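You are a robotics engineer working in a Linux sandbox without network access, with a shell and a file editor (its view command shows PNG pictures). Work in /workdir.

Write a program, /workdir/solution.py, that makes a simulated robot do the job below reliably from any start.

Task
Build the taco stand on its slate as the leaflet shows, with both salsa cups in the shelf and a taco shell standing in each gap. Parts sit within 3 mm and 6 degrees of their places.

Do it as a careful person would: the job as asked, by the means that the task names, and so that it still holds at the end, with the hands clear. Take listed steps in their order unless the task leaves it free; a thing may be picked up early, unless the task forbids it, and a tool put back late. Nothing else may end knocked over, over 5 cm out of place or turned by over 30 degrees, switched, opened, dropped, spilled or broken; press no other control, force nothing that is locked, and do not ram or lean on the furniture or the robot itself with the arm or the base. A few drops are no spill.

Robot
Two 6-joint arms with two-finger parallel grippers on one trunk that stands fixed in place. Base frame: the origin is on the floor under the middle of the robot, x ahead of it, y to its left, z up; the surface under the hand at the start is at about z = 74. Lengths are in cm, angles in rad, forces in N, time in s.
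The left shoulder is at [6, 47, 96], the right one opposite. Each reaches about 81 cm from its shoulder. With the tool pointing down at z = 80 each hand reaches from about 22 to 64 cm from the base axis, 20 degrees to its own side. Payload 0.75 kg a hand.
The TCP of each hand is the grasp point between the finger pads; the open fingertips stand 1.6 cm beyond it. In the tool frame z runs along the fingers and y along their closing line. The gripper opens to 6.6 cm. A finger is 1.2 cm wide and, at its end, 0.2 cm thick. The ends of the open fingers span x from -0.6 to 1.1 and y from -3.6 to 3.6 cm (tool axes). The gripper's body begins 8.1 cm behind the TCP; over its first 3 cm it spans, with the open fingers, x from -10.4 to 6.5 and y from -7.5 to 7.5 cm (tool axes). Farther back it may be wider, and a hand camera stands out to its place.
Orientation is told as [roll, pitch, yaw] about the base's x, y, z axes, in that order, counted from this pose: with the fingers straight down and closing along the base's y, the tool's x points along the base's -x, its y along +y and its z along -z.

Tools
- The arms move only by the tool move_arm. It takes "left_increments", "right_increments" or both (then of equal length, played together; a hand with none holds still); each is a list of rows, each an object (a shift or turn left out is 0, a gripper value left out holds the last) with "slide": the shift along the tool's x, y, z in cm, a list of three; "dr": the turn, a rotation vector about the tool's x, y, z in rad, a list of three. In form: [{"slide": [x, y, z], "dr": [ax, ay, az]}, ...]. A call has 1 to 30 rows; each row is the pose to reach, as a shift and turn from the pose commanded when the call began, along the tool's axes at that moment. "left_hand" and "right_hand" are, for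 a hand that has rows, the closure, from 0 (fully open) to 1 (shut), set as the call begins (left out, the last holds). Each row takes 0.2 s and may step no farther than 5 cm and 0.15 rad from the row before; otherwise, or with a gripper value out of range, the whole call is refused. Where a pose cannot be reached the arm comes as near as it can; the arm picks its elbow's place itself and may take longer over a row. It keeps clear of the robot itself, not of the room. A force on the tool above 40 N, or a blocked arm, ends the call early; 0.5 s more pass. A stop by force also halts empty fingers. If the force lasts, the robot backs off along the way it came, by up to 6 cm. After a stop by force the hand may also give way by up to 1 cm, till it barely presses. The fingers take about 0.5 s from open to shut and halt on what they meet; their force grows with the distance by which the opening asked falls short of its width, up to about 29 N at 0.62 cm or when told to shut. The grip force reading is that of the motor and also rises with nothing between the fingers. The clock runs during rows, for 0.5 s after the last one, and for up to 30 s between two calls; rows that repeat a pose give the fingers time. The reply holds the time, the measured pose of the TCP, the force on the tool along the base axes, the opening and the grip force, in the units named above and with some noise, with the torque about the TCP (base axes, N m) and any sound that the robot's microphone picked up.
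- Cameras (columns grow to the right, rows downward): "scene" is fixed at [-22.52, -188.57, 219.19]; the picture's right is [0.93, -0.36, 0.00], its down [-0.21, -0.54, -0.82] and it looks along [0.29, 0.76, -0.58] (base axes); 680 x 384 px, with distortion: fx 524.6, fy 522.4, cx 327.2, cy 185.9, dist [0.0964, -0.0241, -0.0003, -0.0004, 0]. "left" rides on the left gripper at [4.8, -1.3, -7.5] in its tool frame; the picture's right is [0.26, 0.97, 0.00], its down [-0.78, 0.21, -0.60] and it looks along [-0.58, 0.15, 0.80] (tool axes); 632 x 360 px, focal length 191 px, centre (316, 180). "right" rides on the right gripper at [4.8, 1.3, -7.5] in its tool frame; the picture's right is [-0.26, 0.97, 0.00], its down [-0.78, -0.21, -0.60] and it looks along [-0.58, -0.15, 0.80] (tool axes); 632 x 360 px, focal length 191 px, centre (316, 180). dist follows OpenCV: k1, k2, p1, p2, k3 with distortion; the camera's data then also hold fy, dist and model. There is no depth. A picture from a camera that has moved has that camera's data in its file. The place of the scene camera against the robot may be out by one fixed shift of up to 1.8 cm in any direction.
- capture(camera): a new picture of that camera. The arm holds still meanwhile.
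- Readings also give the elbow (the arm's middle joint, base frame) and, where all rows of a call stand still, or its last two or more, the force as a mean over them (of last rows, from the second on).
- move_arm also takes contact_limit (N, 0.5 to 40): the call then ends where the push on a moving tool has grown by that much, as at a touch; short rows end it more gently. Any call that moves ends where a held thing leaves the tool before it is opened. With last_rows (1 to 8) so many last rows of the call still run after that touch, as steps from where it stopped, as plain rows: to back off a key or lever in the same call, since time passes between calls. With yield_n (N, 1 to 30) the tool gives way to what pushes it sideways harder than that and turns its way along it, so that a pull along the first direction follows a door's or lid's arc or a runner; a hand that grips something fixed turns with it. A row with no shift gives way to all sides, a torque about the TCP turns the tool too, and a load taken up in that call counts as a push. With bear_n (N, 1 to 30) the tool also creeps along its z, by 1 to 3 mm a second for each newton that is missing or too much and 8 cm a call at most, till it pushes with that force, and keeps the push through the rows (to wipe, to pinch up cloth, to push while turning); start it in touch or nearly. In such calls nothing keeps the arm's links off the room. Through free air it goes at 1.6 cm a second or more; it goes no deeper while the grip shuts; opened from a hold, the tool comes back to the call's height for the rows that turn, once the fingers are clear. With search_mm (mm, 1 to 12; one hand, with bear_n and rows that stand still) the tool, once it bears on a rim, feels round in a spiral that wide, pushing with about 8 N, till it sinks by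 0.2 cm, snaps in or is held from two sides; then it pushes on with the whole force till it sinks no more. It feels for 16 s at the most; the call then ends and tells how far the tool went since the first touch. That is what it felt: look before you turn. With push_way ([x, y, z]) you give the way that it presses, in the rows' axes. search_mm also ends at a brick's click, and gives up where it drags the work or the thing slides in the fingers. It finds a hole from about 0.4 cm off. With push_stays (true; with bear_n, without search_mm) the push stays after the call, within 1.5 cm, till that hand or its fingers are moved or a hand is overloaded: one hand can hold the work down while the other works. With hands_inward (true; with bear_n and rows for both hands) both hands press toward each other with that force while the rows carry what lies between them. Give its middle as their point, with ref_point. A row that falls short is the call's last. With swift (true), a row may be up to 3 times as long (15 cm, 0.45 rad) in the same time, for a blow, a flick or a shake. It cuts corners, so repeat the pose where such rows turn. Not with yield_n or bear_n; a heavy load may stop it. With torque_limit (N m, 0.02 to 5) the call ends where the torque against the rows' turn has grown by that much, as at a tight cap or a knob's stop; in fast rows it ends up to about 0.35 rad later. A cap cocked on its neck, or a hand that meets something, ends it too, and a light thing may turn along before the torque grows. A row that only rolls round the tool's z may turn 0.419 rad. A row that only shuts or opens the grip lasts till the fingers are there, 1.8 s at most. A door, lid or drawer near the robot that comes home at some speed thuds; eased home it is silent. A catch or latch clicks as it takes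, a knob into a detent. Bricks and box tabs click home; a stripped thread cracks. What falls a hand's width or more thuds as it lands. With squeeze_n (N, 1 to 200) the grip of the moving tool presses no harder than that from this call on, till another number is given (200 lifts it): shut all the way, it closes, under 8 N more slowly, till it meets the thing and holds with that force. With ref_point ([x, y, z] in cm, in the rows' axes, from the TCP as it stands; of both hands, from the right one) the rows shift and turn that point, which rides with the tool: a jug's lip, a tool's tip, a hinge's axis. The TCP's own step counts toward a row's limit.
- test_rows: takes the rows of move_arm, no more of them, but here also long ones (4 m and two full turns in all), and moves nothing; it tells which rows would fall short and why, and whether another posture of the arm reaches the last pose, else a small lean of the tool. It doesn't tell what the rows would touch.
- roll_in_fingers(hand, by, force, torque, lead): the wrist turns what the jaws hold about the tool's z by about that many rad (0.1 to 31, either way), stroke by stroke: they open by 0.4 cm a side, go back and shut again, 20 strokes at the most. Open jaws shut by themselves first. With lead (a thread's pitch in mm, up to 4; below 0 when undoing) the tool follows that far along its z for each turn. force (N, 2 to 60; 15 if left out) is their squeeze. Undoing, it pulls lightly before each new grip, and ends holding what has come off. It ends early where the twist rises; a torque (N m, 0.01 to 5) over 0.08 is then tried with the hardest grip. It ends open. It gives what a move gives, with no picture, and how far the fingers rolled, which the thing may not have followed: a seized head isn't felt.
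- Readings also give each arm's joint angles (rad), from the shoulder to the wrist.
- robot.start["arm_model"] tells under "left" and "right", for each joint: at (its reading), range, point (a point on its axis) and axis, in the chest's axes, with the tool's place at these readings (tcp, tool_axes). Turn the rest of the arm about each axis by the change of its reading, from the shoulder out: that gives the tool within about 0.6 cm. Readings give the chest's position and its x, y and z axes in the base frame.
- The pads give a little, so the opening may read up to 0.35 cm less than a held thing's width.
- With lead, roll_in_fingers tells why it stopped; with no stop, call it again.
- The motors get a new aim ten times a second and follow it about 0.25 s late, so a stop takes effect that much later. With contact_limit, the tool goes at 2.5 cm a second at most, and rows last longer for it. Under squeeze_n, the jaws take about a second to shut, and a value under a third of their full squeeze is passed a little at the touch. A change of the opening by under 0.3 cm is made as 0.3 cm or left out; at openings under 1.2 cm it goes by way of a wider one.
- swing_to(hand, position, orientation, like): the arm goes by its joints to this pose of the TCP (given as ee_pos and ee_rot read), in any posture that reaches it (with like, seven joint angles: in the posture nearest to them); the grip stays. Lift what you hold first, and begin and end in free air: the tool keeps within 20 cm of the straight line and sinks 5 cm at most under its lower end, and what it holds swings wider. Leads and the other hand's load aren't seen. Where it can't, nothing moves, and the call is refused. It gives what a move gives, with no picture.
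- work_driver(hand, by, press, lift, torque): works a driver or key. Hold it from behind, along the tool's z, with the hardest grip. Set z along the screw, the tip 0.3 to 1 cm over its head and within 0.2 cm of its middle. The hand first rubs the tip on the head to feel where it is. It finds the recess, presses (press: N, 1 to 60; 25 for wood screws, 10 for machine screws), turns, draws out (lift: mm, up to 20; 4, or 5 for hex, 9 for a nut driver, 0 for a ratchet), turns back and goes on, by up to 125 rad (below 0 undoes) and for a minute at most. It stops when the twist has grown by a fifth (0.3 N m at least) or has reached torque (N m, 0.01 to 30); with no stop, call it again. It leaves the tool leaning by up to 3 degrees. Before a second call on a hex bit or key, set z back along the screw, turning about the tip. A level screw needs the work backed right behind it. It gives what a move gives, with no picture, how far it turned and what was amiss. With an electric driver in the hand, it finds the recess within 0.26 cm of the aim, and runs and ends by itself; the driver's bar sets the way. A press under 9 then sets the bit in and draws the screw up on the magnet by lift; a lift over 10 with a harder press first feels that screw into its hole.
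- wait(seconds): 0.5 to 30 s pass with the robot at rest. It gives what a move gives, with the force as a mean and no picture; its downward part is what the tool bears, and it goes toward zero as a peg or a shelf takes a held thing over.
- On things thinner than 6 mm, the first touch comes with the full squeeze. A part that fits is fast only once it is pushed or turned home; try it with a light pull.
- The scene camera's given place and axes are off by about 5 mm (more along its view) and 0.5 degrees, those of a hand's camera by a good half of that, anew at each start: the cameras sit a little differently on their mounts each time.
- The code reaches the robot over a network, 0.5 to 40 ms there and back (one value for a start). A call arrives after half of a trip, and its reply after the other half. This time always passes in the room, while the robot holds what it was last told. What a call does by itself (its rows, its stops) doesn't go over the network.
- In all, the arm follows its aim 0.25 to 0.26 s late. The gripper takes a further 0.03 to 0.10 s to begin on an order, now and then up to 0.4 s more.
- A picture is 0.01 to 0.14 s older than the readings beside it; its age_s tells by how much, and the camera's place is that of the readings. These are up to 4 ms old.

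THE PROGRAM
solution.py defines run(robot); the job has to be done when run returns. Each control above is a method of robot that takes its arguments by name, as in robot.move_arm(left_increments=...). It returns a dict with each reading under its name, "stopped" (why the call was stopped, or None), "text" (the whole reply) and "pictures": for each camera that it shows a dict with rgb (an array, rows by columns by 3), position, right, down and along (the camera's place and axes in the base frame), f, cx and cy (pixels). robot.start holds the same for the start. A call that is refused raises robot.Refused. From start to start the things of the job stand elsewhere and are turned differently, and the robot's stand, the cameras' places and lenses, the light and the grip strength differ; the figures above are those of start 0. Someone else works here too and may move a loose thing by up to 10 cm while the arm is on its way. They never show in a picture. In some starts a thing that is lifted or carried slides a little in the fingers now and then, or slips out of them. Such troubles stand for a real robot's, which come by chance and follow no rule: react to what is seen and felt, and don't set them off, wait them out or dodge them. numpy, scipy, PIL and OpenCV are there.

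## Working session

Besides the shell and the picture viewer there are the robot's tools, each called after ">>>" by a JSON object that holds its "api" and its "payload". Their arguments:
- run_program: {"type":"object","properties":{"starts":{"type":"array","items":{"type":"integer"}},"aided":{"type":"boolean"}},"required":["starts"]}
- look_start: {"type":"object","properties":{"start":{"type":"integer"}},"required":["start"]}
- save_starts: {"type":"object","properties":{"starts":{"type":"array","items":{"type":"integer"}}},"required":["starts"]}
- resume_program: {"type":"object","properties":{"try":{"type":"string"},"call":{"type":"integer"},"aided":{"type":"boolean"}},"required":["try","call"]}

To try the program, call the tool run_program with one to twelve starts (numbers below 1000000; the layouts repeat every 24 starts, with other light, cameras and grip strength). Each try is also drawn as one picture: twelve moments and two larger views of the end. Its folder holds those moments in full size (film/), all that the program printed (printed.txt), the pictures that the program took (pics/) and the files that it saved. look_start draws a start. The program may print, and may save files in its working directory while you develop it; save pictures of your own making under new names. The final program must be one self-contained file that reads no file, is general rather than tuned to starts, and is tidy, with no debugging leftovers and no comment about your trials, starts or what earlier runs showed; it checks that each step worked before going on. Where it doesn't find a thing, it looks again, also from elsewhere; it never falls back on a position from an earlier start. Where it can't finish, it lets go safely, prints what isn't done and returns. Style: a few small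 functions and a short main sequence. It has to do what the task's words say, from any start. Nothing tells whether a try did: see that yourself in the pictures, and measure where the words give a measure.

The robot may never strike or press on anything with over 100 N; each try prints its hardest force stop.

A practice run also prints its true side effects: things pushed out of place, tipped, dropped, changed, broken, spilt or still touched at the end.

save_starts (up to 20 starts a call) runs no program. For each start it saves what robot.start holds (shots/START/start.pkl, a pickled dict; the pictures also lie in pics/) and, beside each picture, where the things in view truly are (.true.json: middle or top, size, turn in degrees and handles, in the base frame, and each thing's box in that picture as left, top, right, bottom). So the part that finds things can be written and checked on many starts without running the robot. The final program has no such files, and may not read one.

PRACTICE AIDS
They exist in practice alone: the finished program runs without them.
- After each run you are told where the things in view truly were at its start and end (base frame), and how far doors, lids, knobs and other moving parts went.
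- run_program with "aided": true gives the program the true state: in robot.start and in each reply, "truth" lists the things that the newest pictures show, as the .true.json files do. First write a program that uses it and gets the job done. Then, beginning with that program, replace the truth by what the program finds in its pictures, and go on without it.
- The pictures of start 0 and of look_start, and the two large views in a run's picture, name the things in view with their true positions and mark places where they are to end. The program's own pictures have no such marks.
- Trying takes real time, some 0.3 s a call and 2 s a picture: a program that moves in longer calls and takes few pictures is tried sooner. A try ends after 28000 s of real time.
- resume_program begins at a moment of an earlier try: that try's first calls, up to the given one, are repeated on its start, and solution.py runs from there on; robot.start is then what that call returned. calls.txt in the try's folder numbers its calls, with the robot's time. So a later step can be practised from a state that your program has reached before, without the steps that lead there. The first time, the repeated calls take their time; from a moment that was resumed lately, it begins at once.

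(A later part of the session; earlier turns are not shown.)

>>> {"api": "run_program", "payload": {"starts": [24,25,26,27,28,29,30,31,32,33,34,35], "aided": true}}

```text
start 24: the program ran to its end; ended at 32 s after 31 calls; force stops 0; side effects: none; picture: runs/007_start24/film.png
truly, at the start (base frame, cm): slate base middle [48.6, -4.7, 74.8], turned 76.0 degrees; slotted rail middle [27.8, -11.5, 76.7], turned -91.0 degrees; slotted rail middle [32.0, -11.5, 76.7], turned -91.0 degrees; green divider middle [60.9, 33.8, 78.0], turned -19.0 degrees; green divider middle [59.6, 30.2, 78.0], turned -19.0 degrees; green divider middle [58.4, 26.6, 78.0], turned -19.0 degrees; green divider middle [57.1, 23.0, 78.0], turned -19.0 degrees; green divider middle [55.9, 19.4, 78.0], turned -19.0 degrees; red cup shelf middle [26.5, 20.4, 75.6], turned 9.0 degrees; salsa cup middle [26.9, -34.2, 76.5], turned -31.0 degrees; salsa cup middle [34.7, -34.8, 76.5], turned -85.0 degrees; taco shell middle [49.3, -27.2, 77.1], turned -82.0 degrees; taco shell middle [56.3, -53.8, 77.1], turned -54.0 degrees; taco shell middle [45.3, -38.4, 77.1], turned 83.0 degrees; taco shell middle [40.2, -56.5, 77.1], turned 24.0 degrees; shelf rest middle [26.5, 20.4, 74.6], turned -81.0 degrees
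truly, at the end (base frame, cm): slate base middle [48.6, -4.7, 74.8], turned 76.0 degrees; slotted rail middle [27.8, -11.5, 76.7], turned -91.0 degrees; slotted rail middle [32.0, -11.5, 76.7], turned -91.0 degrees; green divider middle [60.9, 33.8, 78.0], turned -19.0 degrees; green divider middle [59.6, 30.2, 78.0], turned -19.0 degrees; green divider middle [58.4, 26.6, 78.0], turned -19.0 degrees; green divider middle [57.1, 23.0, 78.0], turned -19.0 degrees; green divider middle [55.9, 19.4, 78.0], turned -19.0 degrees; salsa cup middle [26.9, -34.2, 76.5], turned -31.0 degrees; salsa cup middle [34.7, -34.8, 76.5], turned -85.0 degrees; taco shell middle [49.3, -27.2, 77.1], turned -82.0 degrees; taco shell middle [56.3, -53.8, 77.1], turned -54.0 degrees; taco shell middle [45.3, -38.4, 77.1], turned 83.0 degrees; taco shell middle [40.2, -56.5, 77.1], turned 24.0 degrees; rail rack middle [29.9, -11.5, 74.8], turned -1.0 degrees; divider rack middle [58.4, 26.6, 74.8], turned -109.0 degrees
 0.19 0.28 0.29]
[8 9s] left 2 miss deg [ 0.09  0.13 -0.28 -0.09  0.31 -0.09] pos [0.03 0.02 0.04] sag [-0.03 -0.96 -0.12  0.08  0.25 -0.14] fr [0.16 0.95 0.35 0.21 0.32 0.3 ]
[10 10s] left 0 miss deg [-0.2  -0.45  0.57  0.39 -0.59 -0.18] pos [-0.08 -0.04  0.12] sag [-0.15 -1.23  0.22  0.31 -0.1  -0.25] fr [0.13 1.02 0.44 0.27 0.41 0.27]
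[11 11s] left 1 miss deg [-0.01 -0.07 -0.1  -0.09  0.23  0.21] pos [-0.05 -0.01  0.1 ] sag [-0.15 -1.28  0.16  0.26  0.03 -0.13] fr [0.13 1.03 0.42 0.25 0.38 0.24]
[12 12s] left 2 miss deg [ 0.02  0.09 -0.19  0.37 -0.13 -0.29] pos [0.17 0.05 0.08] sag [-0.15 -1.22  0.05  0.48 -0.04 -0.3 ] fr [0.13 1.02 0.45 0.2  0.36 0.2 ]
[14 14s] left 0 miss deg [ 0.03  0.75 -1.1  -0.34  0.34  0.34] pos [ 0.13 -0.26 -0.13] sag [-0.14 -0.77 -0.55  0.28  0.16 -0.09] fr [0.13 1.13 0.6  0.25 0.41 0.15]
[15 15s] left 1 miss deg [ 0.14 -0.25  0.54 -0.09 -0.61  0.14] pos [ 0.09  0.05 -0.03] sag [-0.14 -0.92 -0.23  0.23 -0.21 -0.01] fr [0.13 1.09 0.52 0.26 0.32 0.17]
[16 16s] left 2 miss deg [ 0.07  0.02 -0.74  0.1   0.6  -0.21] pos [0.11 0.04 0.39] sag [-0.1  -0.91 -0.68  0.29  0.15 -0.14] fr [0.14 1.09 0.41 0.25 0.23 0.14]
[18 19s] left 0 miss deg [-0.12  0.57  0.07 -0.33  0.69 -0.12] pos [-0.24 -0.05 -0.42] sag [-0.17 -0.57 -0.64  0.09  0.56 -0.21] fr [0.12 1.   0.42 0.2  0.12 0.12]
[19 21s] right 0 miss deg [ 0.11 -0.3  -0.54 -0.1   0.01  0.1 ] pos [0.1  0.15 0.47] sag [ 0.02 -0.64 -0.2  -0.13 -0.03  0.19] fr [0.2  0.95 0.56 0.3  0.26 0.25]
[21 23s] right 0 miss deg [ 0.16 -0.82  0.05  0.08  0.07  0.17] pos [-0.17  0.08  0.73] sag [ 0.11 -1.13 -0.17 -0.08  0.01  0.29] fr [0.22 1.07 0.57 0.29 0.25 0.28]
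[23 25s] right 0 miss deg [ 0.24 -0.17  0.89 -0.32 -0.81  0.35] pos [-0.12  0.1  -0.3 ] sag [ 0.25 -1.23  0.37 -0.27 -0.48  0.5 ] fr [0.19 1.1  0.7  0.34 0.37 0.23]
[25 27s] right 0 miss deg [-0.17 -0.28 -0.43 -0.67  0.49 -0.06] pos [-0.05 -0.34  0.45] sag [ 0.15 -1.4   0.11 -0.67 -0.18  0.47] fr [0.21 1.14 0.64 0.24 0.3  0.23]
[27 28s] right 0 miss deg [-0.2   0.29  0.07  0.4  -0.09 -0.7 ] pos [ 0.02 -0.01 -0.25] sag [ 0.03 -1.23  0.15 -0.43 -0.24  0.05] fr [0.18 1.1  0.65 0.18 0.28 0.13]
[29 30s] right 0 miss deg [ 0.29  0.41 -0.29  0.03  0.11  0.14] pos [ 0.11  0.18 -0.11] sag [ 0.2  -0.98 -0.02 -0.41 -0.17  0.13] fr [0.14 1.04 0.61 0.18 0.3  0.12]
[31 32s] right 0 miss deg [-0.12  0.76  0.06  0.1   0.03  0.23] pos [ 0.05 -0.01 -0.44] sag [ 0.13 -0.53  0.02 -0.35 -0.16  0.27] fr [0.12 0.92 0.62 0.16 0.3  0.15]
calls 32 wall 51 cpu 0 sim 32

start 25: the program ran to its end; ended at 33 s after 31 calls; force stops 0; side effects: none; picture: runs/007_start25/film.png
truly, at the start (base frame, cm): slate base middle [50.6, 7.6, 74.8], turned -87.0 degrees; slotted rail middle [28.4, 3.6, 76.7], turned -93.0 degrees; slotted rail middle [32.5, 3.4, 76.7], turned -93.0 degrees; green divider middle [57.5, 44.7, 78.0], turned 3.0 degrees; green divider middle [57.7, 40.9, 78.0], turned 3.0 degrees; green divider middle [57.9, 37.2, 78.0], turned 3.0 degrees; green divider middle [58.1, 33.4, 78.0], turned 3.0 degrees; green divider middle [58.3, 29.6, 78.0], turned 3.0 degrees; red cup shelf middle [34.2, 30.7, 75.6], turned -17.0 degrees; salsa cup middle [42.6, -44.8, 76.5], turned -81.0 degrees; salsa cup middle [38.2, -29.2, 76.5], turned 167.0 degrees; taco shell middle [69.9, -15.7, 77.1], turned 48.0 degrees; taco shell middle [34.8, -17.9, 77.1], turned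 91.0 degrees; taco shell middle [50.5, -22.0, 77.1], turned 177.0 degrees; taco shell middle [66.8, -39.6, 77.1], turned 174.0 degrees; shelf rest middle [34.2, 30.7, 74.6], turned -107.0 degrees
truly, at the end (base frame, cm): slate base middle [50.6, 7.6, 74.8], turned -87.0 degrees; slotted rail middle [28.4, 3.6, 76.7], turned -93.0 degrees; slotted rail middle [32.5, 3.4, 76.7], turned -93.0 degrees; green divider middle [57.5, 44.7, 78.0], turned 3.0 degrees; green divider middle [57.7, 40.9, 78.0], turned 3.0 degrees; green divider middle [57.9, 37.2, 78.0], turned 3.0 degrees; green divider middle [58.1, 33.4, 78.0], turned 3.0 degrees; green divider middle [58.3, 29.6, 78.0], turned 3.0 degrees; red cup shelf middle [34.2, 30.7, 75.6], turned -17.0 degrees; salsa cup middle [42.6, -44.8, 76.5], turned -81.0 degrees; salsa cup middle [38.2, -29.2, 76.5], turned 167.0 degrees; taco shell middle [69.9, -15.7, 77.1], turned 48.0 degrees; taco shell middle [34.8, -17.9, 77.1], turned 91.0 degrees; taco shell middle [50.5, -22.0, 77.1], turned 177.0 degrees; taco shell middle [66.8, -39.6, 77.1], turned 174.0 degrees; shelf rest middle [34.2, 30.7, 74.6], turned -107.0 degrees
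9 0.27 0.25]
[8 10s] left 2 miss deg [ 0.04  0.    0.18 -0.01  0.05 -0.08] pos [-0.06  0.07 -0.1 ] sag [-0.08 -1.01  0.22 -0.01 -0.15 -0.12] fr [0.16 1.01 0.39 0.19 0.27 0.25]
[10 11s] left 0 miss deg [ 0.14 -0.21 -0.14  0.03  0.01  0.25] pos [0.08 0.1  0.27] sag [ 0.   -1.14  0.13  0.01 -0.15  0.03] fr [0.18 1.04 0.37 0.2  0.26 0.28]
[11 12s] left 1 miss deg [-0.07  0.02 -0.09  0.21  0.12 -0.47] pos [0.   0.   0.04] sag [-0.04 -1.13  0.08  0.01 -0.15 -0.25] fr [0.17 1.04 0.38 0.2  0.26 0.21]
[12 13s] left 2 miss deg [ 0.01  0.27 -0.05  0.09  0.05  0.07] pos [ 0.04  0.02 -0.2 ] sag [-0.03 -1.13  0.04  0.07 -0.12 -0.21] fr [0.17 1.04 0.39 0.21 0.27 0.2 ]
[14 15s] left 0 miss deg [ 0.07 -0.54  0.46  0.   -0.34  0.24] pos [0.01 0.08 0.28] sag [ 0.01 -1.45  0.32  0.07 -0.33 -0.06] fr [0.16 0.96 0.32 0.21 0.22 0.17]
[15 16s] left 1 miss deg [-0.03 -0.51  0.21 -0.03  0.06  0.18] pos [-0.1   0.05  0.37] sag [-0.01 -1.76  0.45  0.07 -0.29  0.05] fr [0.16 1.03 0.35 0.21 0.21 0.19]
[16 17s] left 2 miss deg [-0.04  0.36 -0.62  0.01  0.19  0.16] pos [ 0.08 -0.14  0.  ] sag [-0.01 -1.55  0.08  0.07 -0.18  0.14] fr [0.16 0.98 0.26 0.21 0.24 0.22]
[18 20s] left 0 miss deg [-0.33  1.49 -0.06  0.16  0.24 -0.58] pos [ 0.06 -0.16 -0.76] sag [-0.21 -0.95  0.04  0.16 -0.03 -0.2 ] fr [0.11 0.83 0.25 0.23 0.2  0.13]
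[19 22s] right 0 miss deg [-0.39 -0.42 -0.28 -0.14  0.21 -0.24] pos [ 0.27 -0.26  0.48] sag [-0.22 -0.53 -0.37 -0.18  0.06 -0.01] fr [0.11 0.8  0.44 0.3  0.3  0.3 ]
[21 24s] right 0 miss deg [ 0.28 -1.19  0.66  0.12 -0.3  -0.03] pos [-0.34  0.1   0.74] sag [-0.05 -1.13  0.03 -0.11 -0.12 -0.03] fr [0.15 0.95 0.54 0.28 0.34 0.3 ]
[23 25s] right 0 miss deg [ 0.27 -0.32  0.11 -0.16 -0.09  0.42] pos [-0.11  0.16  0.24] sag [ 0.11 -1.32  0.09 -0.2  -0.18  0.22] fr [0.11 1.   0.56 0.31 0.36 0.24]
[25 28s] right 0 miss deg [-0.15 -0.16 -0.24 -0.46  0.23 -0.05] pos [-0.02 -0.27  0.26] sag [ 0.02 -1.41 -0.05 -0.48 -0.04  0.19] fr [0.13 1.02 0.52 0.24 0.32 0.24]
[27 29s] right 0 miss deg [ 0.2   0.68 -0.57  0.28  0.24 -0.05] pos [ 0.19  0.25 -0.19] sag [ 0.14 -1.01 -0.4  -0.31  0.11  0.16] fr [0.16 0.92 0.44 0.2  0.36 0.24]
[29 31s] right 0 miss deg [ 0.21  0.05  0.61 -0.18 -0.4   0.27] pos [-0.16  0.05 -0.32] sag [ 0.27 -0.98 -0.03 -0.42 -0.13  0.32] fr [0.13 0.91 0.53 0.17 0.3  0.2 ]
[31 33s] right 0 miss deg [ 0.08  1.04 -0.7  -0.1   0.55  0.  ] pos [ 0.2   0.1  -0.16] sag [ 0.32 -0.38 -0.45 -0.48  0.2   0.32] fr [0.14 0.76 0.42 0.18 0.22 0.2 ]
calls 32 wall 40 cpu 0 sim 33

start 26: the program ran to its end; ended at 33 s after 31 calls; force stops 0; side effects: none; picture: runs/007_start26/film.png
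truly, at the start (base frame, cm): slate base middle [53.9, -8.0, 74.8], turned -79.0 degrees; slotted rail middle [31.8, -8.7, 76.7], turned -98.0 degrees; slotted rail middle [36.0, -9.3, 76.7], turned -98.0 degrees; green divider middle [60.6, 29.1, 78.0], turned 4.0 degrees; green divider middle [60.8, 25.3, 78.0], turned 4.0 degrees; green divider middle [61.0, 21.5, 78.0], turned 4.0 degrees; green divider middle [61.3, 17.7, 78.0], turned 4.0 degrees; green divider middle [61.5, 13.9, 78.0], turned 4.0 degrees; red cup shelf middle [34.6, 15.8, 75.6], turned 27.0 degrees; salsa cup middle [31.2, -30.7, 76.5], turned -108.0 degrees; salsa cup middle [43.3, -34.9, 76.5], turned 102.0 degrees; taco shell middle [32.8, -47.0, 77.1], turned -163.0 degrees; taco shell middle [61.6, -32.8, 77.1], turned -74.0 degrees; taco shell middle [46.0, -47.8, 77.1], turned 80.0 degrees; taco shell middle [63.4, -58.4, 77.1], turned -147.0 degrees; rail rack middle [33.9, -9.0, 74.8], turned -8.0 degrees
truly, at the end (base frame, cm): slate base middle [53.9, -8.0, 74.8], turned -79.0 degrees; slotted rail middle [31.8, -8.7, 76.7], turned -98.0 degrees; slotted rail middle [36.0, -9.3, 76.7], turned -98.0 degrees; green divider middle [60.6, 29.1, 78.0], turned 4.0 degrees; green divider middle [60.8, 25.3, 78.0], turned 4.0 degrees; green divider middle [61.0, 21.5, 78.0], turned 4.0 degrees; green divider middle [61.3, 17.7, 78.0], turned 4.0 degrees; green divider middle [61.5, 13.9, 78.0], turned 4.0 degrees; red cup shelf middle [34.6, 15.8, 75.6], turned 27.0 degrees; salsa cup middle [31.2, -30.7, 76.5], turned -108.0 degrees; salsa cup middle [43.3, -34.9, 76.5], turned 102.0 degrees; taco shell middle [32.8, -47.0, 77.1], turned -163.0 degrees; taco shell middle [61.6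, -32.8, 77.1], turned -74.0 degrees; taco shell middle [46.0, -47.8, 77.1], turned 80.0 degrees; taco shell middle [63.4, -58.4, 77.1], turned -147.0 degrees; rail rack middle [33.9, -9.0, 74.8], turned -8.0 degrees
 0.42]
[8 10s] left 2 miss deg [ 0.21 -0.24  0.15  0.12 -0.1  -0.48] pos [0.07 0.2  0.11] sag [-0.51 -1.87 -0.11  0.97 -0.15 -0.77] fr [0.27 1.   0.45 0.21 0.24 0.35]
[10 12s] left 0 miss deg [-0.34 -0.06  0.18  0.34  0.07 -0.33] pos [-0.15 -0.13 -0.05] sag [-0.71 -1.9   0.    1.17 -0.11 -0.97] fr [0.22 1.01 0.48 0.26 0.23 0.3 ]
[11 13s] left 1 miss deg [-0.15  0.03 -0.21  0.08  0.02 -0.17] pos [ 0.04 -0.13  0.11] sag [-0.8  -1.9  -0.12  1.22 -0.1  -1.07] fr [0.25 1.01 0.45 0.27 0.23 0.32]
[12 14s] left 2 miss deg [ 0.04  0.28 -0.25 -0.16  0.27  0.07] pos [ 0.03 -0.02 -0.12] sag [-0.77 -1.9  -0.28  1.12 -0.1  -1.03] fr [0.24 1.01 0.49 0.25 0.23 0.31]
[14 16s] left 0 miss deg [ 0.55 -0.04  0.66  0.37 -0.06  1.01] pos [ 0.34  0.62 -0.34] sag [-0.44 -1.93  0.12  1.34 -0.13 -0.43] fr [0.16 1.01 0.39 0.19 0.22 0.16]
[15 17s] left 1 miss deg [ 0.1  -0.13  0.18 -0.33 -0.45  0.35] pos [ 0.05 -0.07  0.04] sag [-0.38 -1.93  0.23  1.15 -0.13 -0.22] fr [0.17 1.01 0.41 0.14 0.22 0.21]
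[16 18s] left 2 miss deg [-0.05  0.17 -0.58 -0.04  0.19 -0.13] pos [ 0.05 -0.14  0.16] sag [-0.41 -1.82 -0.12  1.13 -0.02 -0.29] fr [0.16 0.98 0.33 0.15 0.2  0.2 ]
[18 20s] left 0 miss deg [-0.97  1.38 -0.21  0.57  0.11 -1.38] pos [ 0.08 -0.4  -0.58] sag [-1.   -1.22 -0.24  1.13  0.05 -0.89] fr [0.07 0.83 0.3  0.15 0.18 0.12]
[19 22s] right 0 miss deg [-0.36 -0.5   0.08 -0.14 -0.27 -0.21] pos [ 0.28 -0.21  0.35] sag [-0.04 -0.91 -0.01 -0.08  0.01  0.11] fr [0.07 0.92 0.42 0.28 0.16 0.27]
[21 24s] right 0 miss deg [ 0.1  -0.55 -0.18  0.12  0.03  0.16] pos [-0.07  0.13  0.62] sag [ 0.03 -1.24 -0.12 -0.01  0.03  0.2 ] fr [0.09 1.   0.4  0.26 0.16 0.3 ]
[23 26s] right 0 miss deg [ 0.21 -0.26  0.26 -0.16 -0.06  0.53] pos [-0.14  0.09  0.09] sag [ 0.16 -1.4   0.03 -0.1  -0.01  0.52] fr [0.07 1.04 0.43 0.28 0.17 0.22]
[25 28s] right 0 miss deg [-0.55 -0.38  0.47 -0.36 -0.03 -0.59] pos [-0.27 -0.56  0.03] sag [-0.18 -1.63  0.31 -0.32 -0.02  0.16] fr [0.15 1.09 0.51 0.23 0.17 0.31]
[27 30s] right 0 miss deg [ 0.03  0.6  -0.69  0.18  0.36 -0.38] pos [ 0.21  0.1  -0.07] sag [-0.16 -1.27 -0.1  -0.21  0.19 -0.06] fr [0.16 1.   0.4  0.2  0.23 0.25]
[29 31s] right 0 miss deg [-0.05  0.83 -0.7  -0.15  0.28 -0.01] pos [ 0.27 -0.07 -0.16] sag [-0.19 -0.78 -0.52 -0.3   0.36 -0.07] fr [0.16 0.88 0.3  0.18 0.27 0.25]
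[31 33s] right 0 miss deg [-0.17  0.19  0.61  0.26 -0.22 -0.27] pos [-0.15 -0.08 -0.46] sag [-0.29 -0.66 -0.16 -0.15  0.23 -0.23] fr [0.14 0.85 0.39 0.14 0.3  0.21]
calls 32 wall 54 cpu 0 sim 33

start 27: the program ran to its end; ended at 31 s after 31 calls; force stops 0; side effects: none; picture: runs/007_start27/film.png
truly, at the start (base frame, cm): slate base middle [50.8, -6.4, 74.8], turned -79.0 degrees; slotted rail middle [25.2, -2.3, 76.7], turned -85.0 degrees; slotted rail middle [29.4, -2.0, 76.7], turned -85.0 degrees; green divider middle [60.1, 35.5, 78.0], turned -34.0 degrees; green divider middle [58.0, 32.4, 78.0], turned -34.0 degrees; green divider middle [55.8, 29.2, 78.0], turned -34.0 degrees; green divider middle [53.7, 26.1, 78.0], turned -34.0 degrees; green divider middle [51.5, 23.0, 78.0], turned -34.0 degrees; red cup shelf middle [35.7, 26.5, 75.6], turned -26.0 degrees; salsa cup middle [45.6, -36.7, 76.5], turned -31.0 degrees; salsa cup middle [60.1, -29.9, 76.5], turned -89.0 degrees; taco shell middle [35.7, -40.6, 77.1], turned -172.0 degrees; taco shell middle [28.1, -34.8, 77.1], turned 16.0 degrees; taco shell middle [62.8, -39.8, 77.1], turned 57.0 degrees; taco shell middle [53.7, -52.6, 77.1], turned -86.0 degrees; rail rack middle [27.3, -2.1, 74.8], turned 5.0 degrees
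truly, at the end (base frame, cm): slate base middle [50.8, -6.4, 74.8], turned -79.0 degrees; slotted rail middle [25.2, -2.3, 76.7], turned -85.0 degrees; slotted rail middle [29.4, -2.0, 76.7], turned -85.0 degrees; green divider middle [60.1, 35.5, 78.0], turned -34.0 degrees; green divider middle [58.0, 32.4, 78.0], turned -34.0 degrees; green divider middle [55.8, 29.2, 78.0], turned -34.0 degrees; green divider middle [53.7, 26.1, 78.0], turned -34.0 degrees; green divider middle [51.5, 23.0, 78.0], turned -34.0 degrees; red cup shelf middle [35.7, 26.5, 75.6], turned -26.0 degrees; salsa cup middle [45.6, -36.7, 76.5], turned -31.0 degrees; salsa cup middle [60.1, -29.9, 76.5], turned -89.0 degrees; taco shell middle [35.7, -40.6, 77.1], turned -172.0 degrees; taco shell middle [28.1, -34.8, 77.1], turned 16.0 degrees; taco shell middle [62.8, -39.8, 77.1], turned 57.0 degrees; taco shell middle [53.7, -52.6, 77.1], turned -86.0 degrees; shelf rest middle [35.7, 26.5, 74.6], turned -116.0 degrees
21 0.29 0.24]
[8 8s] left 2 miss deg [ 0.1   0.21 -0.31 -0.13  0.12 -0.19] pos [ 0.1  -0.02 -0.  ] sag [-0.08 -1.01 -0.19  0.16  0.11 -0.17] fr [0.18 1.02 0.38 0.21 0.3  0.27]
[10 10s] left 0 miss deg [-0.1   0.17 -0.04  0.14 -0.01 -0.2 ] pos [ 0.02 -0.06 -0.11] sag [-0.14 -0.91 -0.22  0.24  0.1  -0.29] fr [0.17 0.99 0.38 0.23 0.31 0.24]
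[11 11s] left 1 miss deg [ 0.06  0.18 -0.31 -0.13  0.18  0.11] pos [ 0.08 -0.02  0.02] sag [-0.1  -0.8  -0.22  0.17  0.1  -0.22] fr [0.16 1.02 0.38 0.22 0.31 0.22]
[12 12s] left 2 miss deg [ 0.09 -0.01 -0.24 -0.03 -0.1   0.08] pos [0.14 0.   0.17] sag [-0.05 -0.81 -0.36  0.15  0.04 -0.18] fr [0.17 1.01 0.41 0.22 0.29 0.23]
[14 14s] left 0 miss deg [ 0.06 -0.04 -0.13  0.01  0.23  0.26] pos [0.02 0.07 0.1 ] sag [-0.02 -0.83 -0.44  0.15  0.18 -0.02] fr [0.16 1.01 0.43 0.22 0.33 0.19]
[15 15s] left 1 miss deg [ 0.11 -0.55  0.96 -0.08 -0.75  0.03] pos [-0.    0.11  0.02] sag [-0.02 -0.83  0.14  0.15 -0.27 -0.  ] fr [0.16 1.01 0.29 0.22 0.21 0.19]
[16 16s] left 2 miss deg [ 0.05 -0.38  0.3   0.06 -0.31 -0.1 ] pos [0.04 0.05 0.22] sag [ 0.01 -1.06  0.32  0.19 -0.45 -0.  ] fr [0.17 1.07 0.34 0.21 0.26 0.19]
[18 18s] left 0 miss deg [ 0.2   0.97 -0.39 -0.32  0.63  0.36] pos [ 0.05  0.   -0.34] sag [ 0.13 -0.48  0.08 -0.   -0.07  0.21] fr [0.2  0.92 0.28 0.16 0.16 0.25]
[19 20s] right 0 miss deg [ 0.21 -0.49  0.    0.04  0.11  0.09] pos [-0.17  0.11  0.42] sag [-0.04 -0.62 -0.1   0.11  0.05 -0.02] fr [0.24 0.87 0.42 0.29 0.27 0.3 ]
[21 22s] right 0 miss deg [-0.13 -1.    0.38 -0.03 -0.49 -0.16] pos [ 0.07 -0.11  0.75] sag [-0.11 -1.22  0.13  0.09 -0.24 -0.12] fr [0.22 1.02 0.48 0.29 0.34 0.28]
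[23 24s] right 0 miss deg [ 0.19 -0.09 -0.16 -0.03 -0.05  0.29] pos [-0.    0.19  0.19] sag [ 0.   -1.27  0.03  0.07 -0.27  0.05] fr [0.19 1.03 0.46 0.29 0.35 0.24]
[25 26s] right 0 miss deg [ 0.11  0.14 -0.42 -0.64  0.28  0.16] pos [ 0.07 -0.1   0.1 ] sag [ 0.07 -1.19 -0.22 -0.32 -0.1   0.15] fr [0.18 1.01 0.39 0.2  0.31 0.21]
[27 28s] right 0 miss deg [ 0.04  0.36 -0.19  0.11  0.25  0.13] pos [ 0.01  0.07 -0.16] sag [ 0.09 -0.97 -0.34 -0.25  0.05  0.23] fr [0.18 0.96 0.37 0.18 0.35 0.23]
[29 29s] right 0 miss deg [-0.03  0.12  0.24  0.11  0.03  0.05] pos [-0.12  0.02 -0.16] sag [ 0.07 -0.9  -0.2  -0.19  0.07  0.26] fr [0.19 0.94 0.4  0.2  0.35 0.22]
[31 31s] right 0 miss deg [-0.08  0.6   0.17  0.09 -0.11 -0.01] pos [ 0.03 -0.   -0.41] sag [ 0.02 -0.54 -0.1  -0.14  0.    0.25] fr [0.18 0.85 0.43 0.18 0.37 0.22]
calls 32 wall 54 cpu 0 sim 31

start 28: the program ran to its end; ended at 31 s after 31 calls; force stops 0; side effects: none; picture: runs/007_start28/film.png
truly, at the start (base frame, cm): slate base middle [50.5, -4.0, 74.8], turned -91.0 degrees; slotted rail middle [28.5, 1.1, 76.7], turned -111.0 degrees; slotted rail middle [32.4, -0.4, 76.7], turned -111.0 degrees; green divider middle [51.9, 32.0, 78.0], turned 21.0 degrees; green divider middle [53.3, 28.5, 78.0], turned 21.0 degrees; green divider middle [54.7, 24.9, 78.0], turned 21.0 degrees; green divider middle [56.0, 21.4, 78.0], turned 21.0 degrees; green divider middle [57.4, 17.9, 78.0], turned 21.0 degrees; red cup shelf middle [40.1, 30.0, 75.6], turned -11.0 degrees; salsa cup middle [39.2, -37.0, 76.5], turned 82.0 degrees; salsa cup middle [28.9, -26.7, 76.5], turned -46.0 degrees; taco shell middle [45.7, -24.6, 77.1], turned 87.0 degrees; taco shell middle [68.1, -32.1,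 77.1], turned -112.0 degrees; taco shell middle [37.7, -56.6, 77.1], turned -156.0 degrees; taco shell middle [55.1, -44.8, 77.1], turned 125.0 degrees; rail rack middle [30.4, 0.4, 74.8], turned -21.0 degrees
truly, at the end (base frame, cm): slate base middle [50.5, -4.0, 74.8], turned -91.0 degrees; slotted rail middle [28.5, 1.1, 76.7], turned -111.0 degrees; slotted rail middle [32.4, -0.4, 76.7], turned -111.0 degrees; green divider middle [51.9, 32.0, 78.0], turned 21.0 degrees; green divider middle [53.3, 28.5, 78.0], turned 21.0 degrees; green divider middle [54.7, 24.9, 78.0], turned 21.0 degrees; green divider middle [56.0, 21.4, 78.0], turned 21.0 degrees; green divider middle [57.4, 17.9, 78.0], turned 21.0 degrees; red cup shelf middle [40.1, 30.0, 75.6], turned -11.0 degrees; salsa cup middle [39.2, -37.0, 76.5], turned 82.0 degrees; salsa cup middle [28.9, -26.7, 76.5], turned -46.0 degrees; taco shell middle [45.7, -24.6, 77.1], turned 87.0 degrees; taco shell middle [68.1, -32.1, 77.1], turned -112.0 degrees; taco shell middle [37.7, -56.6, 77.1], turned -156.0 degrees; taco shell middle [55.1, -44.8, 77.1], turned 125.0 degrees; shelf rest middle [40.1, 30.0, 74.6], turned -101.0 degrees
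 0.18 0.13 0.23]
[8 9s] left 2 miss deg [-0.01 -0.22  0.28 -0.13 -0.14  0.02] pos [-0.1  -0.    0.02] sag [-0.11 -0.77 -0.14  0.23  0.14 -0.18] fr [0.15 1.06 0.39 0.18 0.11 0.23]
[10 10s] left 0 miss deg [ 0.12 -0.32  0.09 -0.05 -0.44  0.01] pos [0.1  0.03 0.26] sag [-0.04 -0.96 -0.08  0.2  -0.12 -0.18] fr [0.17 1.11 0.4  0.18 0.18 0.23]
[11 11s] left 1 miss deg [ 0.11 -0.1  -0.21 -0.25  0.13  0.11] pos [0.03 0.01 0.19] sag [ 0.03 -1.02 -0.21  0.2  -0.04 -0.18] fr [0.19 1.12 0.37 0.18 0.16 0.23]
[12 12s] left 2 miss deg [-0.    0.09 -0.16 -0.    0.19  0.04] pos [ 0.01 -0.    0.01] sag [ 0.02 -0.97 -0.3   0.2   0.07 -0.15] fr [0.19 1.11 0.4  0.18 0.19 0.24]
[14 14s] left 0 miss deg [ 0.16 -0.4   0.17 -0.12  0.39  0.5 ] pos [-0.05  0.24  0.26] sag [ 0.12 -1.21 -0.21  0.12  0.31  0.15] fr [0.16 1.05 0.37 0.19 0.25 0.16]
[15 15s] left 1 miss deg [-0.03 -0.34 -0.21  0.06  0.07  0.32] pos [ 0.02 -0.03  0.45] sag [ 0.11 -1.41 -0.33  0.16  0.35  0.34] fr [0.16 1.1  0.34 0.19 0.26 0.21]
[16 16s] left 2 miss deg [-0.03  0.13 -0.26 -0.02  0.01 -0.17] pos [ 0.03 -0.09  0.02] sag [ 0.11 -1.33 -0.49  0.16  0.35  0.24] fr [0.16 1.08 0.38 0.19 0.26 0.18]
[18 18s] left 0 miss deg [-0.2   1.72 -0.31  0.03 -0.06 -0.45] pos [ 0.27 -0.24 -0.7 ] sag [-0.01 -0.73 -0.67  0.18  0.32 -0.03] fr [0.13 0.93 0.33 0.19 0.27 0.12]
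[19 21s] right 0 miss deg [-0.25 -0.91  0.51  0.13 -0.17 -0.09] pos [ 0.01 -0.2   0.53] sag [ 0.15 -0.9   0.01 -0.07  0.12  0.3 ] fr [0.07 0.77 0.3  0.36 0.17 0.23]
[21 22s] right 0 miss deg [-0.13 -0.86  0.08  0.21 -0.18 -0.37] pos [ 0.02 -0.04  0.76] sag [ 0.07 -1.41  0.06  0.05  0.02  0.08] fr [0.07 0.9  0.31 0.32 0.19 0.17]
[23 24s] right 0 miss deg [-0.11  0.06 -0.12  0.06 -0.05 -0.03] pos [ 0.09 -0.04  0.02] sag [ 0.   -1.38 -0.01  0.09 -0.02  0.06] fr [0.08 0.89 0.29 0.31 0.2  0.17]
[25 27s] right 0 miss deg [-0.14 -0.23  0.28 -0.51 -0.33 -0.25] pos [-0.05 -0.27  0.05] sag [-0.08 -1.51  0.16 -0.21 -0.22 -0.09] fr [0.1  0.92 0.34 0.24 0.25 0.21]
[27 28s] right 0 miss deg [ 0.21  0.39 -0.44 -0.19  0.43  0.01] pos [ 0.06  0.09 -0.06] sag [ 0.04 -1.28 -0.1  -0.33  0.04 -0.08] fr [0.14 0.86 0.27 0.27 0.32 0.21]
[29 29s] right 0 miss deg [ 0.    0.6  -0.19 -0.15  0.15  0.43] pos [ 0.06 -0.05 -0.25] sag [ 0.04 -0.92 -0.22 -0.42  0.13  0.17] fr [0.14 0.77 0.24 0.24 0.34 0.15]
[31 31s] right 0 miss deg [0.37 0.63 0.05 0.11 0.3  0.23] pos [-0.13  0.18 -0.39] sag [ 0.26 -0.54 -0.19 -0.35  0.31  0.31] fr [0.19 0.68 0.25 0.23 0.29 0.18]
calls 32 wall 55 cpu 0 sim 31

start 29: the program ran to its end; ended at 33 s after 31 calls; force stops 0; side effects: none; picture: runs/007_start29/film.png
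truly, at the start (base frame, cm): slate base middle [44.6, -1.3, 74.8], turned -90.0 degrees; slotted rail middle [25.5, 2.2, 76.7], turned -93.0 degrees; slotted rail middle [29.7, 2.0, 76.7], turned -93.0 degrees; green divider middle [50.0, 37.5, 78.0], turned -7.0 degrees; green divider middle [49.5, 33.7, 78.0], turned -7.0 degrees; green divider middle [49.0, 29.9, 78.0], turned -7.0 degrees; green divider middle [48.5, 26.2, 78.0], turned -7.0 degrees; green divider middle [48.0, 22.4, 78.0], turned -7.0 degrees; red cup shelf middle [26.5, 28.9, 75.6], turned 3.0 degrees; salsa cup middle [47.9, -47.0, 76.5], turned 92.0 degrees; salsa cup middle [34.0, -26.9, 76.5], turned 10.0 degrees; taco shell middle [62.0, -45.3, 77.1], turned -174.0 degrees; taco shell middle [50.3, -26.6, 77.1], turned 103.0 degrees; taco shell middle [29.6, -42.1, 77.1], turned 175.0 degrees; taco shell middle [38.4, -41.6, 77.1], turned 180.0 degrees; rail rack middle [27.6, 2.1, 74.8], turned -3.0 degrees
truly, at the end (base frame, cm): slate base middle [44.6, -1.3, 74.8], turned -90.0 degrees; slotted rail middle [25.5, 2.2, 76.7], turned -93.0 degrees; slotted rail middle [29.7, 2.0, 76.7], turned -93.0 degrees; green divider middle [50.0, 37.5, 78.0], turned -7.0 degrees; green divider middle [49.5, 33.7, 78.0], turned -7.0 degrees; green divider middle [49.0, 29.9, 78.0], turned -7.0 degrees; green divider middle [48.5, 26.2, 78.0], turned -7.0 degrees; green divider middle [48.0, 22.4, 78.0], turned -7.0 degrees; red cup shelf middle [26.5, 28.9, 75.6], turned 3.0 degrees; salsa cup middle [47.9, -47.0, 76.5], turned 92.0 degrees; salsa cup middle [34.0, -26.9, 76.5], turned 10.0 degrees; taco shell middle [62.0, -45.3, 77.1], turned -174.0 degrees; taco shell middle [50.3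, -26.6, 77.1], turned 103.0 degrees; taco shell middle [29.6, -42.1, 77.1], turned 175.0 degrees; taco shell middle [38.4, -41.6, 77.1], turned 180.0 degrees; shelf rest middle [26.5, 28.9, 74.6], turned -87.0 degrees
35]
[8 10s] left 2 miss deg [ 0.05  0.05 -0.71 -0.08  0.2  -0.04] pos [ 0.2  -0.11  0.34] sag [-0.08 -1.07 -0.26  0.34  0.18 -0.19] fr [0.19 1.04 0.41 0.25 0.12 0.36]
[10 11s] left 0 miss deg [-0.04  0.    0.08 -0.07 -0.31 -0.19] pos [ 0.04 -0.09 -0.02] sag [-0.1  -1.07 -0.21  0.3  -0.01 -0.3 ] fr [0.19 1.04 0.42 0.24 0.17 0.33]
[11 12s] left 1 miss deg [-0.11  0.28 -0.42  0.25  0.33  0.54] pos [ 0.08 -0.05  0.01] sag [-0.1  -1.07 -0.47  0.45  0.19  0.02] fr [0.19 1.04 0.35 0.2  0.12 0.25]
[12 13s] left 2 miss deg [ 0.09  0.19  0.13 -0.01 -0.   -0.19] pos [-0.    0.08 -0.24] sag [-0.05 -0.95 -0.39  0.44  0.19 -0.09] fr [0.17 1.07 0.34 0.2  0.12 0.22]
[14 15s] left 0 miss deg [ 0.19  0.08 -0.09 -0.08 -0.07  0.2 ] pos [ 0.15  0.07 -0.02] sag [ 0.06 -0.9  -0.44  0.39  0.15  0.03] fr [0.14 1.08 0.35 0.21 0.1  0.19]
[15 16s] left 1 miss deg [-0.04 -0.29  0.6  -0.05 -0.1  -0.07] pos [-0.16  0.08 -0.06] sag [ 0.04 -1.08 -0.09  0.36  0.09 -0.01] fr [0.14 1.04 0.26 0.22 0.12 0.18]
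[16 17s] left 2 miss deg [-0.03 -0.29  0.33 -0.   -0.55  0.13] pos [ 0.02 -0.08  0.13] sag [ 0.04 -1.25  0.11  0.36 -0.25  0.06] fr [0.14 1.08 0.31 0.22 0.2  0.16]
[18 20s] left 0 miss deg [ 0.66  1.39 -0.72 -0.55  0.55  0.66] pos [ 0.29  0.06 -0.36] sag [ 0.43 -0.65 -0.32  0.03  0.08  0.46] fr [0.24 0.93 0.2  0.13 0.12 0.26]
[19 22s] right 0 miss deg [-0.27 -0.3  -0.71 -0.03  0.61 -0.36] pos [ 0.2  -0.16  0.6 ] sag [ 0.07 -0.43 -0.62 -0.18  0.39  0.17] fr [0.07 0.86 0.51 0.34 0.33 0.26]
[21 24s] right 0 miss deg [ 0.04 -1.3   0.83  0.16 -0.78  0.01] pos [-0.13  0.01  0.77] sag [ 0.09 -1.03 -0.12 -0.09 -0.08  0.18] fr [0.08 1.01 0.63 0.31 0.45 0.26]
[23 26s] right 0 miss deg [ 0.18 -0.51  0.1  -0.41  0.14  0.31] pos [-0.12 -0.02  0.4 ] sag [ 0.2  -1.33 -0.06 -0.33  0.01  0.36] fr [0.07 1.08 0.65 0.37 0.43 0.21]
[25 28s] right 0 miss deg [-0.07  0.21 -0.26 -0.54  0.02 -0.09] pos [ 0.09 -0.24 -0.03] sag [ 0.16 -1.2  -0.22 -0.65  0.02  0.31] fr [0.08 1.05 0.61 0.29 0.43 0.23]
[27 30s] right 0 miss deg [-0.27  0.44 -0.25  0.74 -0.13 -0.68] pos [ 0.17  0.07 -0.19] sag [-0.   -0.94 -0.37 -0.21 -0.06 -0.1 ] fr [0.07 0.98 0.57 0.18 0.41 0.12]
[29 31s] right 0 miss deg [ 0.02  0.05 -0.01 -0.25  0.22  0.04] pos [-0.07 -0.08 -0.01] sag [ 0.01 -0.91 -0.37 -0.36  0.08 -0.08] fr [0.07 0.98 0.57 0.14 0.44 0.12]
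[31 33s] right 0 miss deg [ 0.47  0.65 -0.03 -0.29  0.22  0.82] pos [-0.04  0.15 -0.33] sag [ 0.29 -0.52 -0.39 -0.53  0.21  0.41] fr [0.14 0.88 0.56 0.19 0.41 0.24]
calls 32 wall 51 cpu 0 sim 33

start 30: the program ran to its end; ended at 32 s after 31 calls; force stops 0; side effects: none; picture: runs/007_start30/film.png
truly, at the start (base frame, cm): slate base middle [50.2, 1.1, 74.8], turned -104.0 degrees; slotted rail middle [28.4, 3.9, 76.7], turned -75.0 degrees; slotted rail middle [32.5, 5.0, 76.7], turned -75.0 degrees; green divider middle [53.1, 39.5, 78.0], turned 14.0 degrees; green divider middle [54.0, 35.8, 78.0], turned 14.0 degrees; green divider middle [55.0, 32.2, 78.0], turned 14.0 degrees; green divider middle [55.9, 28.5, 78.0], turned 14.0 degrees; green divider middle [56.9, 24.8, 78.0], turned 14.0 degrees; red cup shelf middle [28.3, 29.7, 75.6], turned -37.0 degrees; salsa cup middle [27.1, -37.9, 76.5], turned 111.0 degrees; salsa cup middle [28.4, -27.4, 76.5], turned 174.0 degrees; taco shell middle [51.6, -21.2, 77.1], turned -85.0 degrees; taco shell middle [50.8, -29.9, 77.1], turned -105.0 degrees; taco shell middle [68.6, -37.4, 77.1], turned 180.0 degrees; taco shell middle [50.1, -41.5, 77.1], turned -120.0 degrees; rail rack middle [30.4, 4.5, 74.8], turned 15.0 degrees
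truly, at the end (base frame, cm): slate base middle [50.2, 1.1, 74.8], turned -104.0 degrees; slotted rail middle [28.4, 3.9, 76.7], turned -75.0 degrees; slotted rail middle [32.5, 5.0, 76.7], turned -75.0 degrees; green divider middle [53.1, 39.5, 78.0], turned 14.0 degrees; green divider middle [54.0, 35.8, 78.0], turned 14.0 degrees; green divider middle [55.0, 32.2, 78.0], turned 14.0 degrees; green divider middle [55.9, 28.5, 78.0], turned 14.0 degrees; green divider middle [56.9, 24.8, 78.0], turned 14.0 degrees; red cup shelf middle [28.3, 29.7, 75.6], turned -37.0 degrees; salsa cup middle [27.1, -37.9, 76.5], turned 111.0 degrees; salsa cup middle [28.4, -27.4, 76.5], turned 174.0 degrees; taco shell middle [51.6, -21.2, 77.1], turned -85.0 degrees; taco shell middle [50.8, -29.9, 77.1], turned -105.0 degrees; taco shell middle [68.6, -37.4, 77.1], turned 180.0 degrees; taco shell middle [50.1, -41.5, 77.1], turned -120.0 degrees; shelf rest middle [28.3, 29.7, 74.6], turned -127.0 degrees
 0.27 0.17 0.35]
[8 9s] left 2 miss deg [-0.11  0.21 -0.41  0.1   0.35  0.24] pos [ 0.03 -0.08  0.05] sag [-0.05 -1.26  0.1   0.03 -0.02  0.01] fr [0.18 0.97 0.33 0.28 0.22 0.31]
[10 11s] left 0 miss deg [-0.18 -0.23  0.4  -0.13 -0.34 -0.55] pos [-0.14 -0.16 -0.02] sag [-0.16 -1.4   0.34 -0.05 -0.22 -0.32] fr [0.15 1.01 0.39 0.26 0.27 0.23]
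[11 12s] left 1 miss deg [ 0.12  0.11 -0.17  0.23  0.22  0.39] pos [0.08 0.16 0.  ] sag [-0.08 -1.33  0.24  0.09 -0.09 -0.09] fr [0.14 0.99 0.36 0.23 0.24 0.17]
[12 12s] left 2 miss deg [-0.04  0.06 -0.1   0.15 -0.11 -0.3 ] pos [ 0.08 -0.03  0.03] sag [-0.11 -1.3   0.18  0.18 -0.16 -0.27] fr [0.13 1.   0.38 0.25 0.22 0.13]
[14 15s] left 0 miss deg [ 0.21 -0.15  0.2  -0.07 -0.3   0.23] pos [0.15 0.11 0.04] sag [ 0.02 -1.39  0.3   0.13 -0.33 -0.13] fr [0.1  0.98 0.35 0.26 0.18 0.12]
[15 16s] left 1 miss deg [-0.08 -0.06  0.04  0.32 -0.1  -0.01] pos [0.04 0.   0.06] sag [-0.03 -1.42  0.32  0.33 -0.4  -0.13] fr [0.09 0.99 0.35 0.21 0.19 0.12]
[16 16s] left 2 miss deg [-0.1  -0.05  0.08 -0.17  0.01 -0.21] pos [-0.13 -0.09 -0.01] sag [-0.09 -1.45  0.32  0.22 -0.39 -0.13] fr [0.1  1.   0.35 0.19 0.19 0.12]
[18 19s] left 0 miss deg [ 0.39  1.43 -0.71 -0.33  0.48  0.41] pos [ 0.29 -0.02 -0.37] sag [ 0.15 -0.85 -0.1   0.22 -0.1   0.11] fr [0.16 0.85 0.25 0.19 0.12 0.18]
[19 21s] right 0 miss deg [ 0.08 -0.53  0.22 -0.22  0.05  0.02] pos [-0.08 -0.08  0.33] sag [ 0.01 -0.65 -0.03 -0.25  0.01  0.12] fr [0.19 0.84 0.38 0.3  0.26 0.27]
[21 23s] right 0 miss deg [-0.12 -0.72 -0.22  0.29  0.15 -0.3 ] pos [ 0.01 -0.02  0.79] sag [-0.06 -1.08 -0.16 -0.08  0.1  -0.07] fr [0.17 0.95 0.34 0.25 0.24 0.23]
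[23 25s] right 0 miss deg [ 0.16  0.16 -0.69 -0.09  0.4  -0.08] pos [0.09 0.16 0.25] sag [ 0.04 -0.98 -0.57 -0.13  0.34 -0.12] fr [0.15 0.93 0.24 0.27 0.18 0.24]
[25 27s] right 0 miss deg [ 0.04 -0.4   0.3  -0.62 -0.28  0.44] pos [-0.08 -0.15  0.18] sag [ 0.07 -1.23 -0.39 -0.5   0.17  0.15] fr [0.14 0.99 0.29 0.17 0.22 0.17]
[27 29s] right 0 miss deg [ 0.04  0.45  0.09  0.1  -0.24 -0.12] pos [ 0.06  0.06 -0.37] sag [ 0.09 -0.95 -0.34 -0.45  0.03  0.08] fr [0.15 0.92 0.3  0.16 0.19 0.15]
[29 30s] right 0 miss deg [ 0.04  0.    0.62  0.14 -0.22 -0.01] pos [-0.22  0.06 -0.28] sag [ 0.11 -0.95  0.03 -0.36 -0.1   0.07] fr [0.14 0.92 0.39 0.18 0.16 0.16]
[31 32s] right 0 miss deg [ 0.07  0.81 -0.67 -0.08  0.61  0.12] pos [ 0.15  0.07 -0.07] sag [ 0.15 -0.47 -0.37 -0.41  0.26  0.14] fr [0.15 0.8  0.29 0.19 0.1  0.17]
calls 32 wall 54 cpu 0 sim 32

start 31: the program ran to its end; ended at 32 s after 31 calls; force stops 0; side effects: none; picture: runs/007_start31/film.png
truly, at the start (base frame, cm): slate base middle [50.1, -3.0, 74.8], turned -89.0 degrees; slotted rail middle [28.2, -9.0, 76.7], turned -87.0 degrees; slotted rail middle [32.4, -8.8, 76.7], turned -87.0 degrees; green divider middle [46.7, 32.8, 78.0], turned 0.0 degrees; green divider middle [46.7, 29.0, 78.0], turned 0.0 degrees; green divider middle [46.7, 25.2, 78.0], turned 0.0 degrees; green divider middle [46.7, 21.4, 78.0], turned 0.0 degrees; green divider middle [46.7, 17.6, 78.0], turned 0.0 degrees; red cup shelf middle [26.9, 21.4, 75.6], turned -24.0 degrees; salsa cup middle [29.0, -30.6, 76.5], turned 131.0 degrees; salsa cup middle [29.1, -39.2, 76.5], turned -92.0 degrees; taco shell middle [46.0, -24.5, 77.1], turned -83.0 degrees; taco shell middle [63.4, -33.5, 77.1],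 turned 162.0 degrees; taco shell middle [65.2, -54.1, 77.1], turned -83.0 degrees; taco shell middle [46.3, -37.0, 77.1], turned -60.0 degrees; shelf rest middle [26.9, 21.4, 74.6], turned -114.0 degrees
truly, at the end (base frame, cm): slate base middle [50.1, -3.0, 74.8], turned -89.0 degrees; slotted rail middle [28.2, -9.0, 76.7], turned -87.0 degrees; slotted rail middle [32.4, -8.8, 76.7], turned -87.0 degrees; green divider middle [46.7, 32.8, 78.0], turned 0.0 degrees; green divider middle [46.7, 29.0, 78.0], turned 0.0 degrees; green divider middle [46.7, 25.2, 78.0], turned 0.0 degrees; green divider middle [46.7, 21.4, 78.0], turned 0.0 degrees; green divider middle [46.7, 17.6, 78.0], turned 0.0 degrees; red cup shelf middle [26.9, 21.4, 75.6], turned -24.0 degrees; salsa cup middle [29.0, -30.6, 76.5], turned 131.0 degrees; salsa cup middle [29.1, -39.2, 76.5], turned -92.0 degrees; taco shell middle [46.0, -24.5, 77.1], turned -83.0 degrees; taco shell middle [63.4, -33.5, 77.1], turned 162.0 degrees; taco shell middle [65.2, -54.1, 77.1], turned -83.0 degrees; taco shell middle [46.3, -37.0, 77.1], turned -60.0 degrees; shelf rest middle [26.9, 21.4, 74.6], turned -114.0 degrees
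2 0.2 ]
[8 9s] left 2 miss deg [ 0.14 -0.11 -0.32 -0.21  0.14 -0.  ] pos [ 0.09 -0.01  0.25] sag [-0.13 -1.19 -0.16  0.34 -0.02 -0.06] fr [0.17 1.07 0.4  0.19 0.22 0.2 ]
[10 10s] left 0 miss deg [ 0.38  0.18  0.26 -0.43 -0.59  0.37] pos [ 0.15  0.12 -0.28] sag [ 0.1  -1.08 -0.01  0.08 -0.38  0.17] fr [0.23 1.04 0.44 0.13 0.31 0.26]
[11 11s] left 1 miss deg [-0.1   0.08 -0.47  0.12  0.53 -0.01] pos [ 0.01 -0.04  0.18] sag [ 0.04 -1.03 -0.29  0.16 -0.06  0.16] fr [0.21 1.06 0.37 0.12 0.23 0.25]
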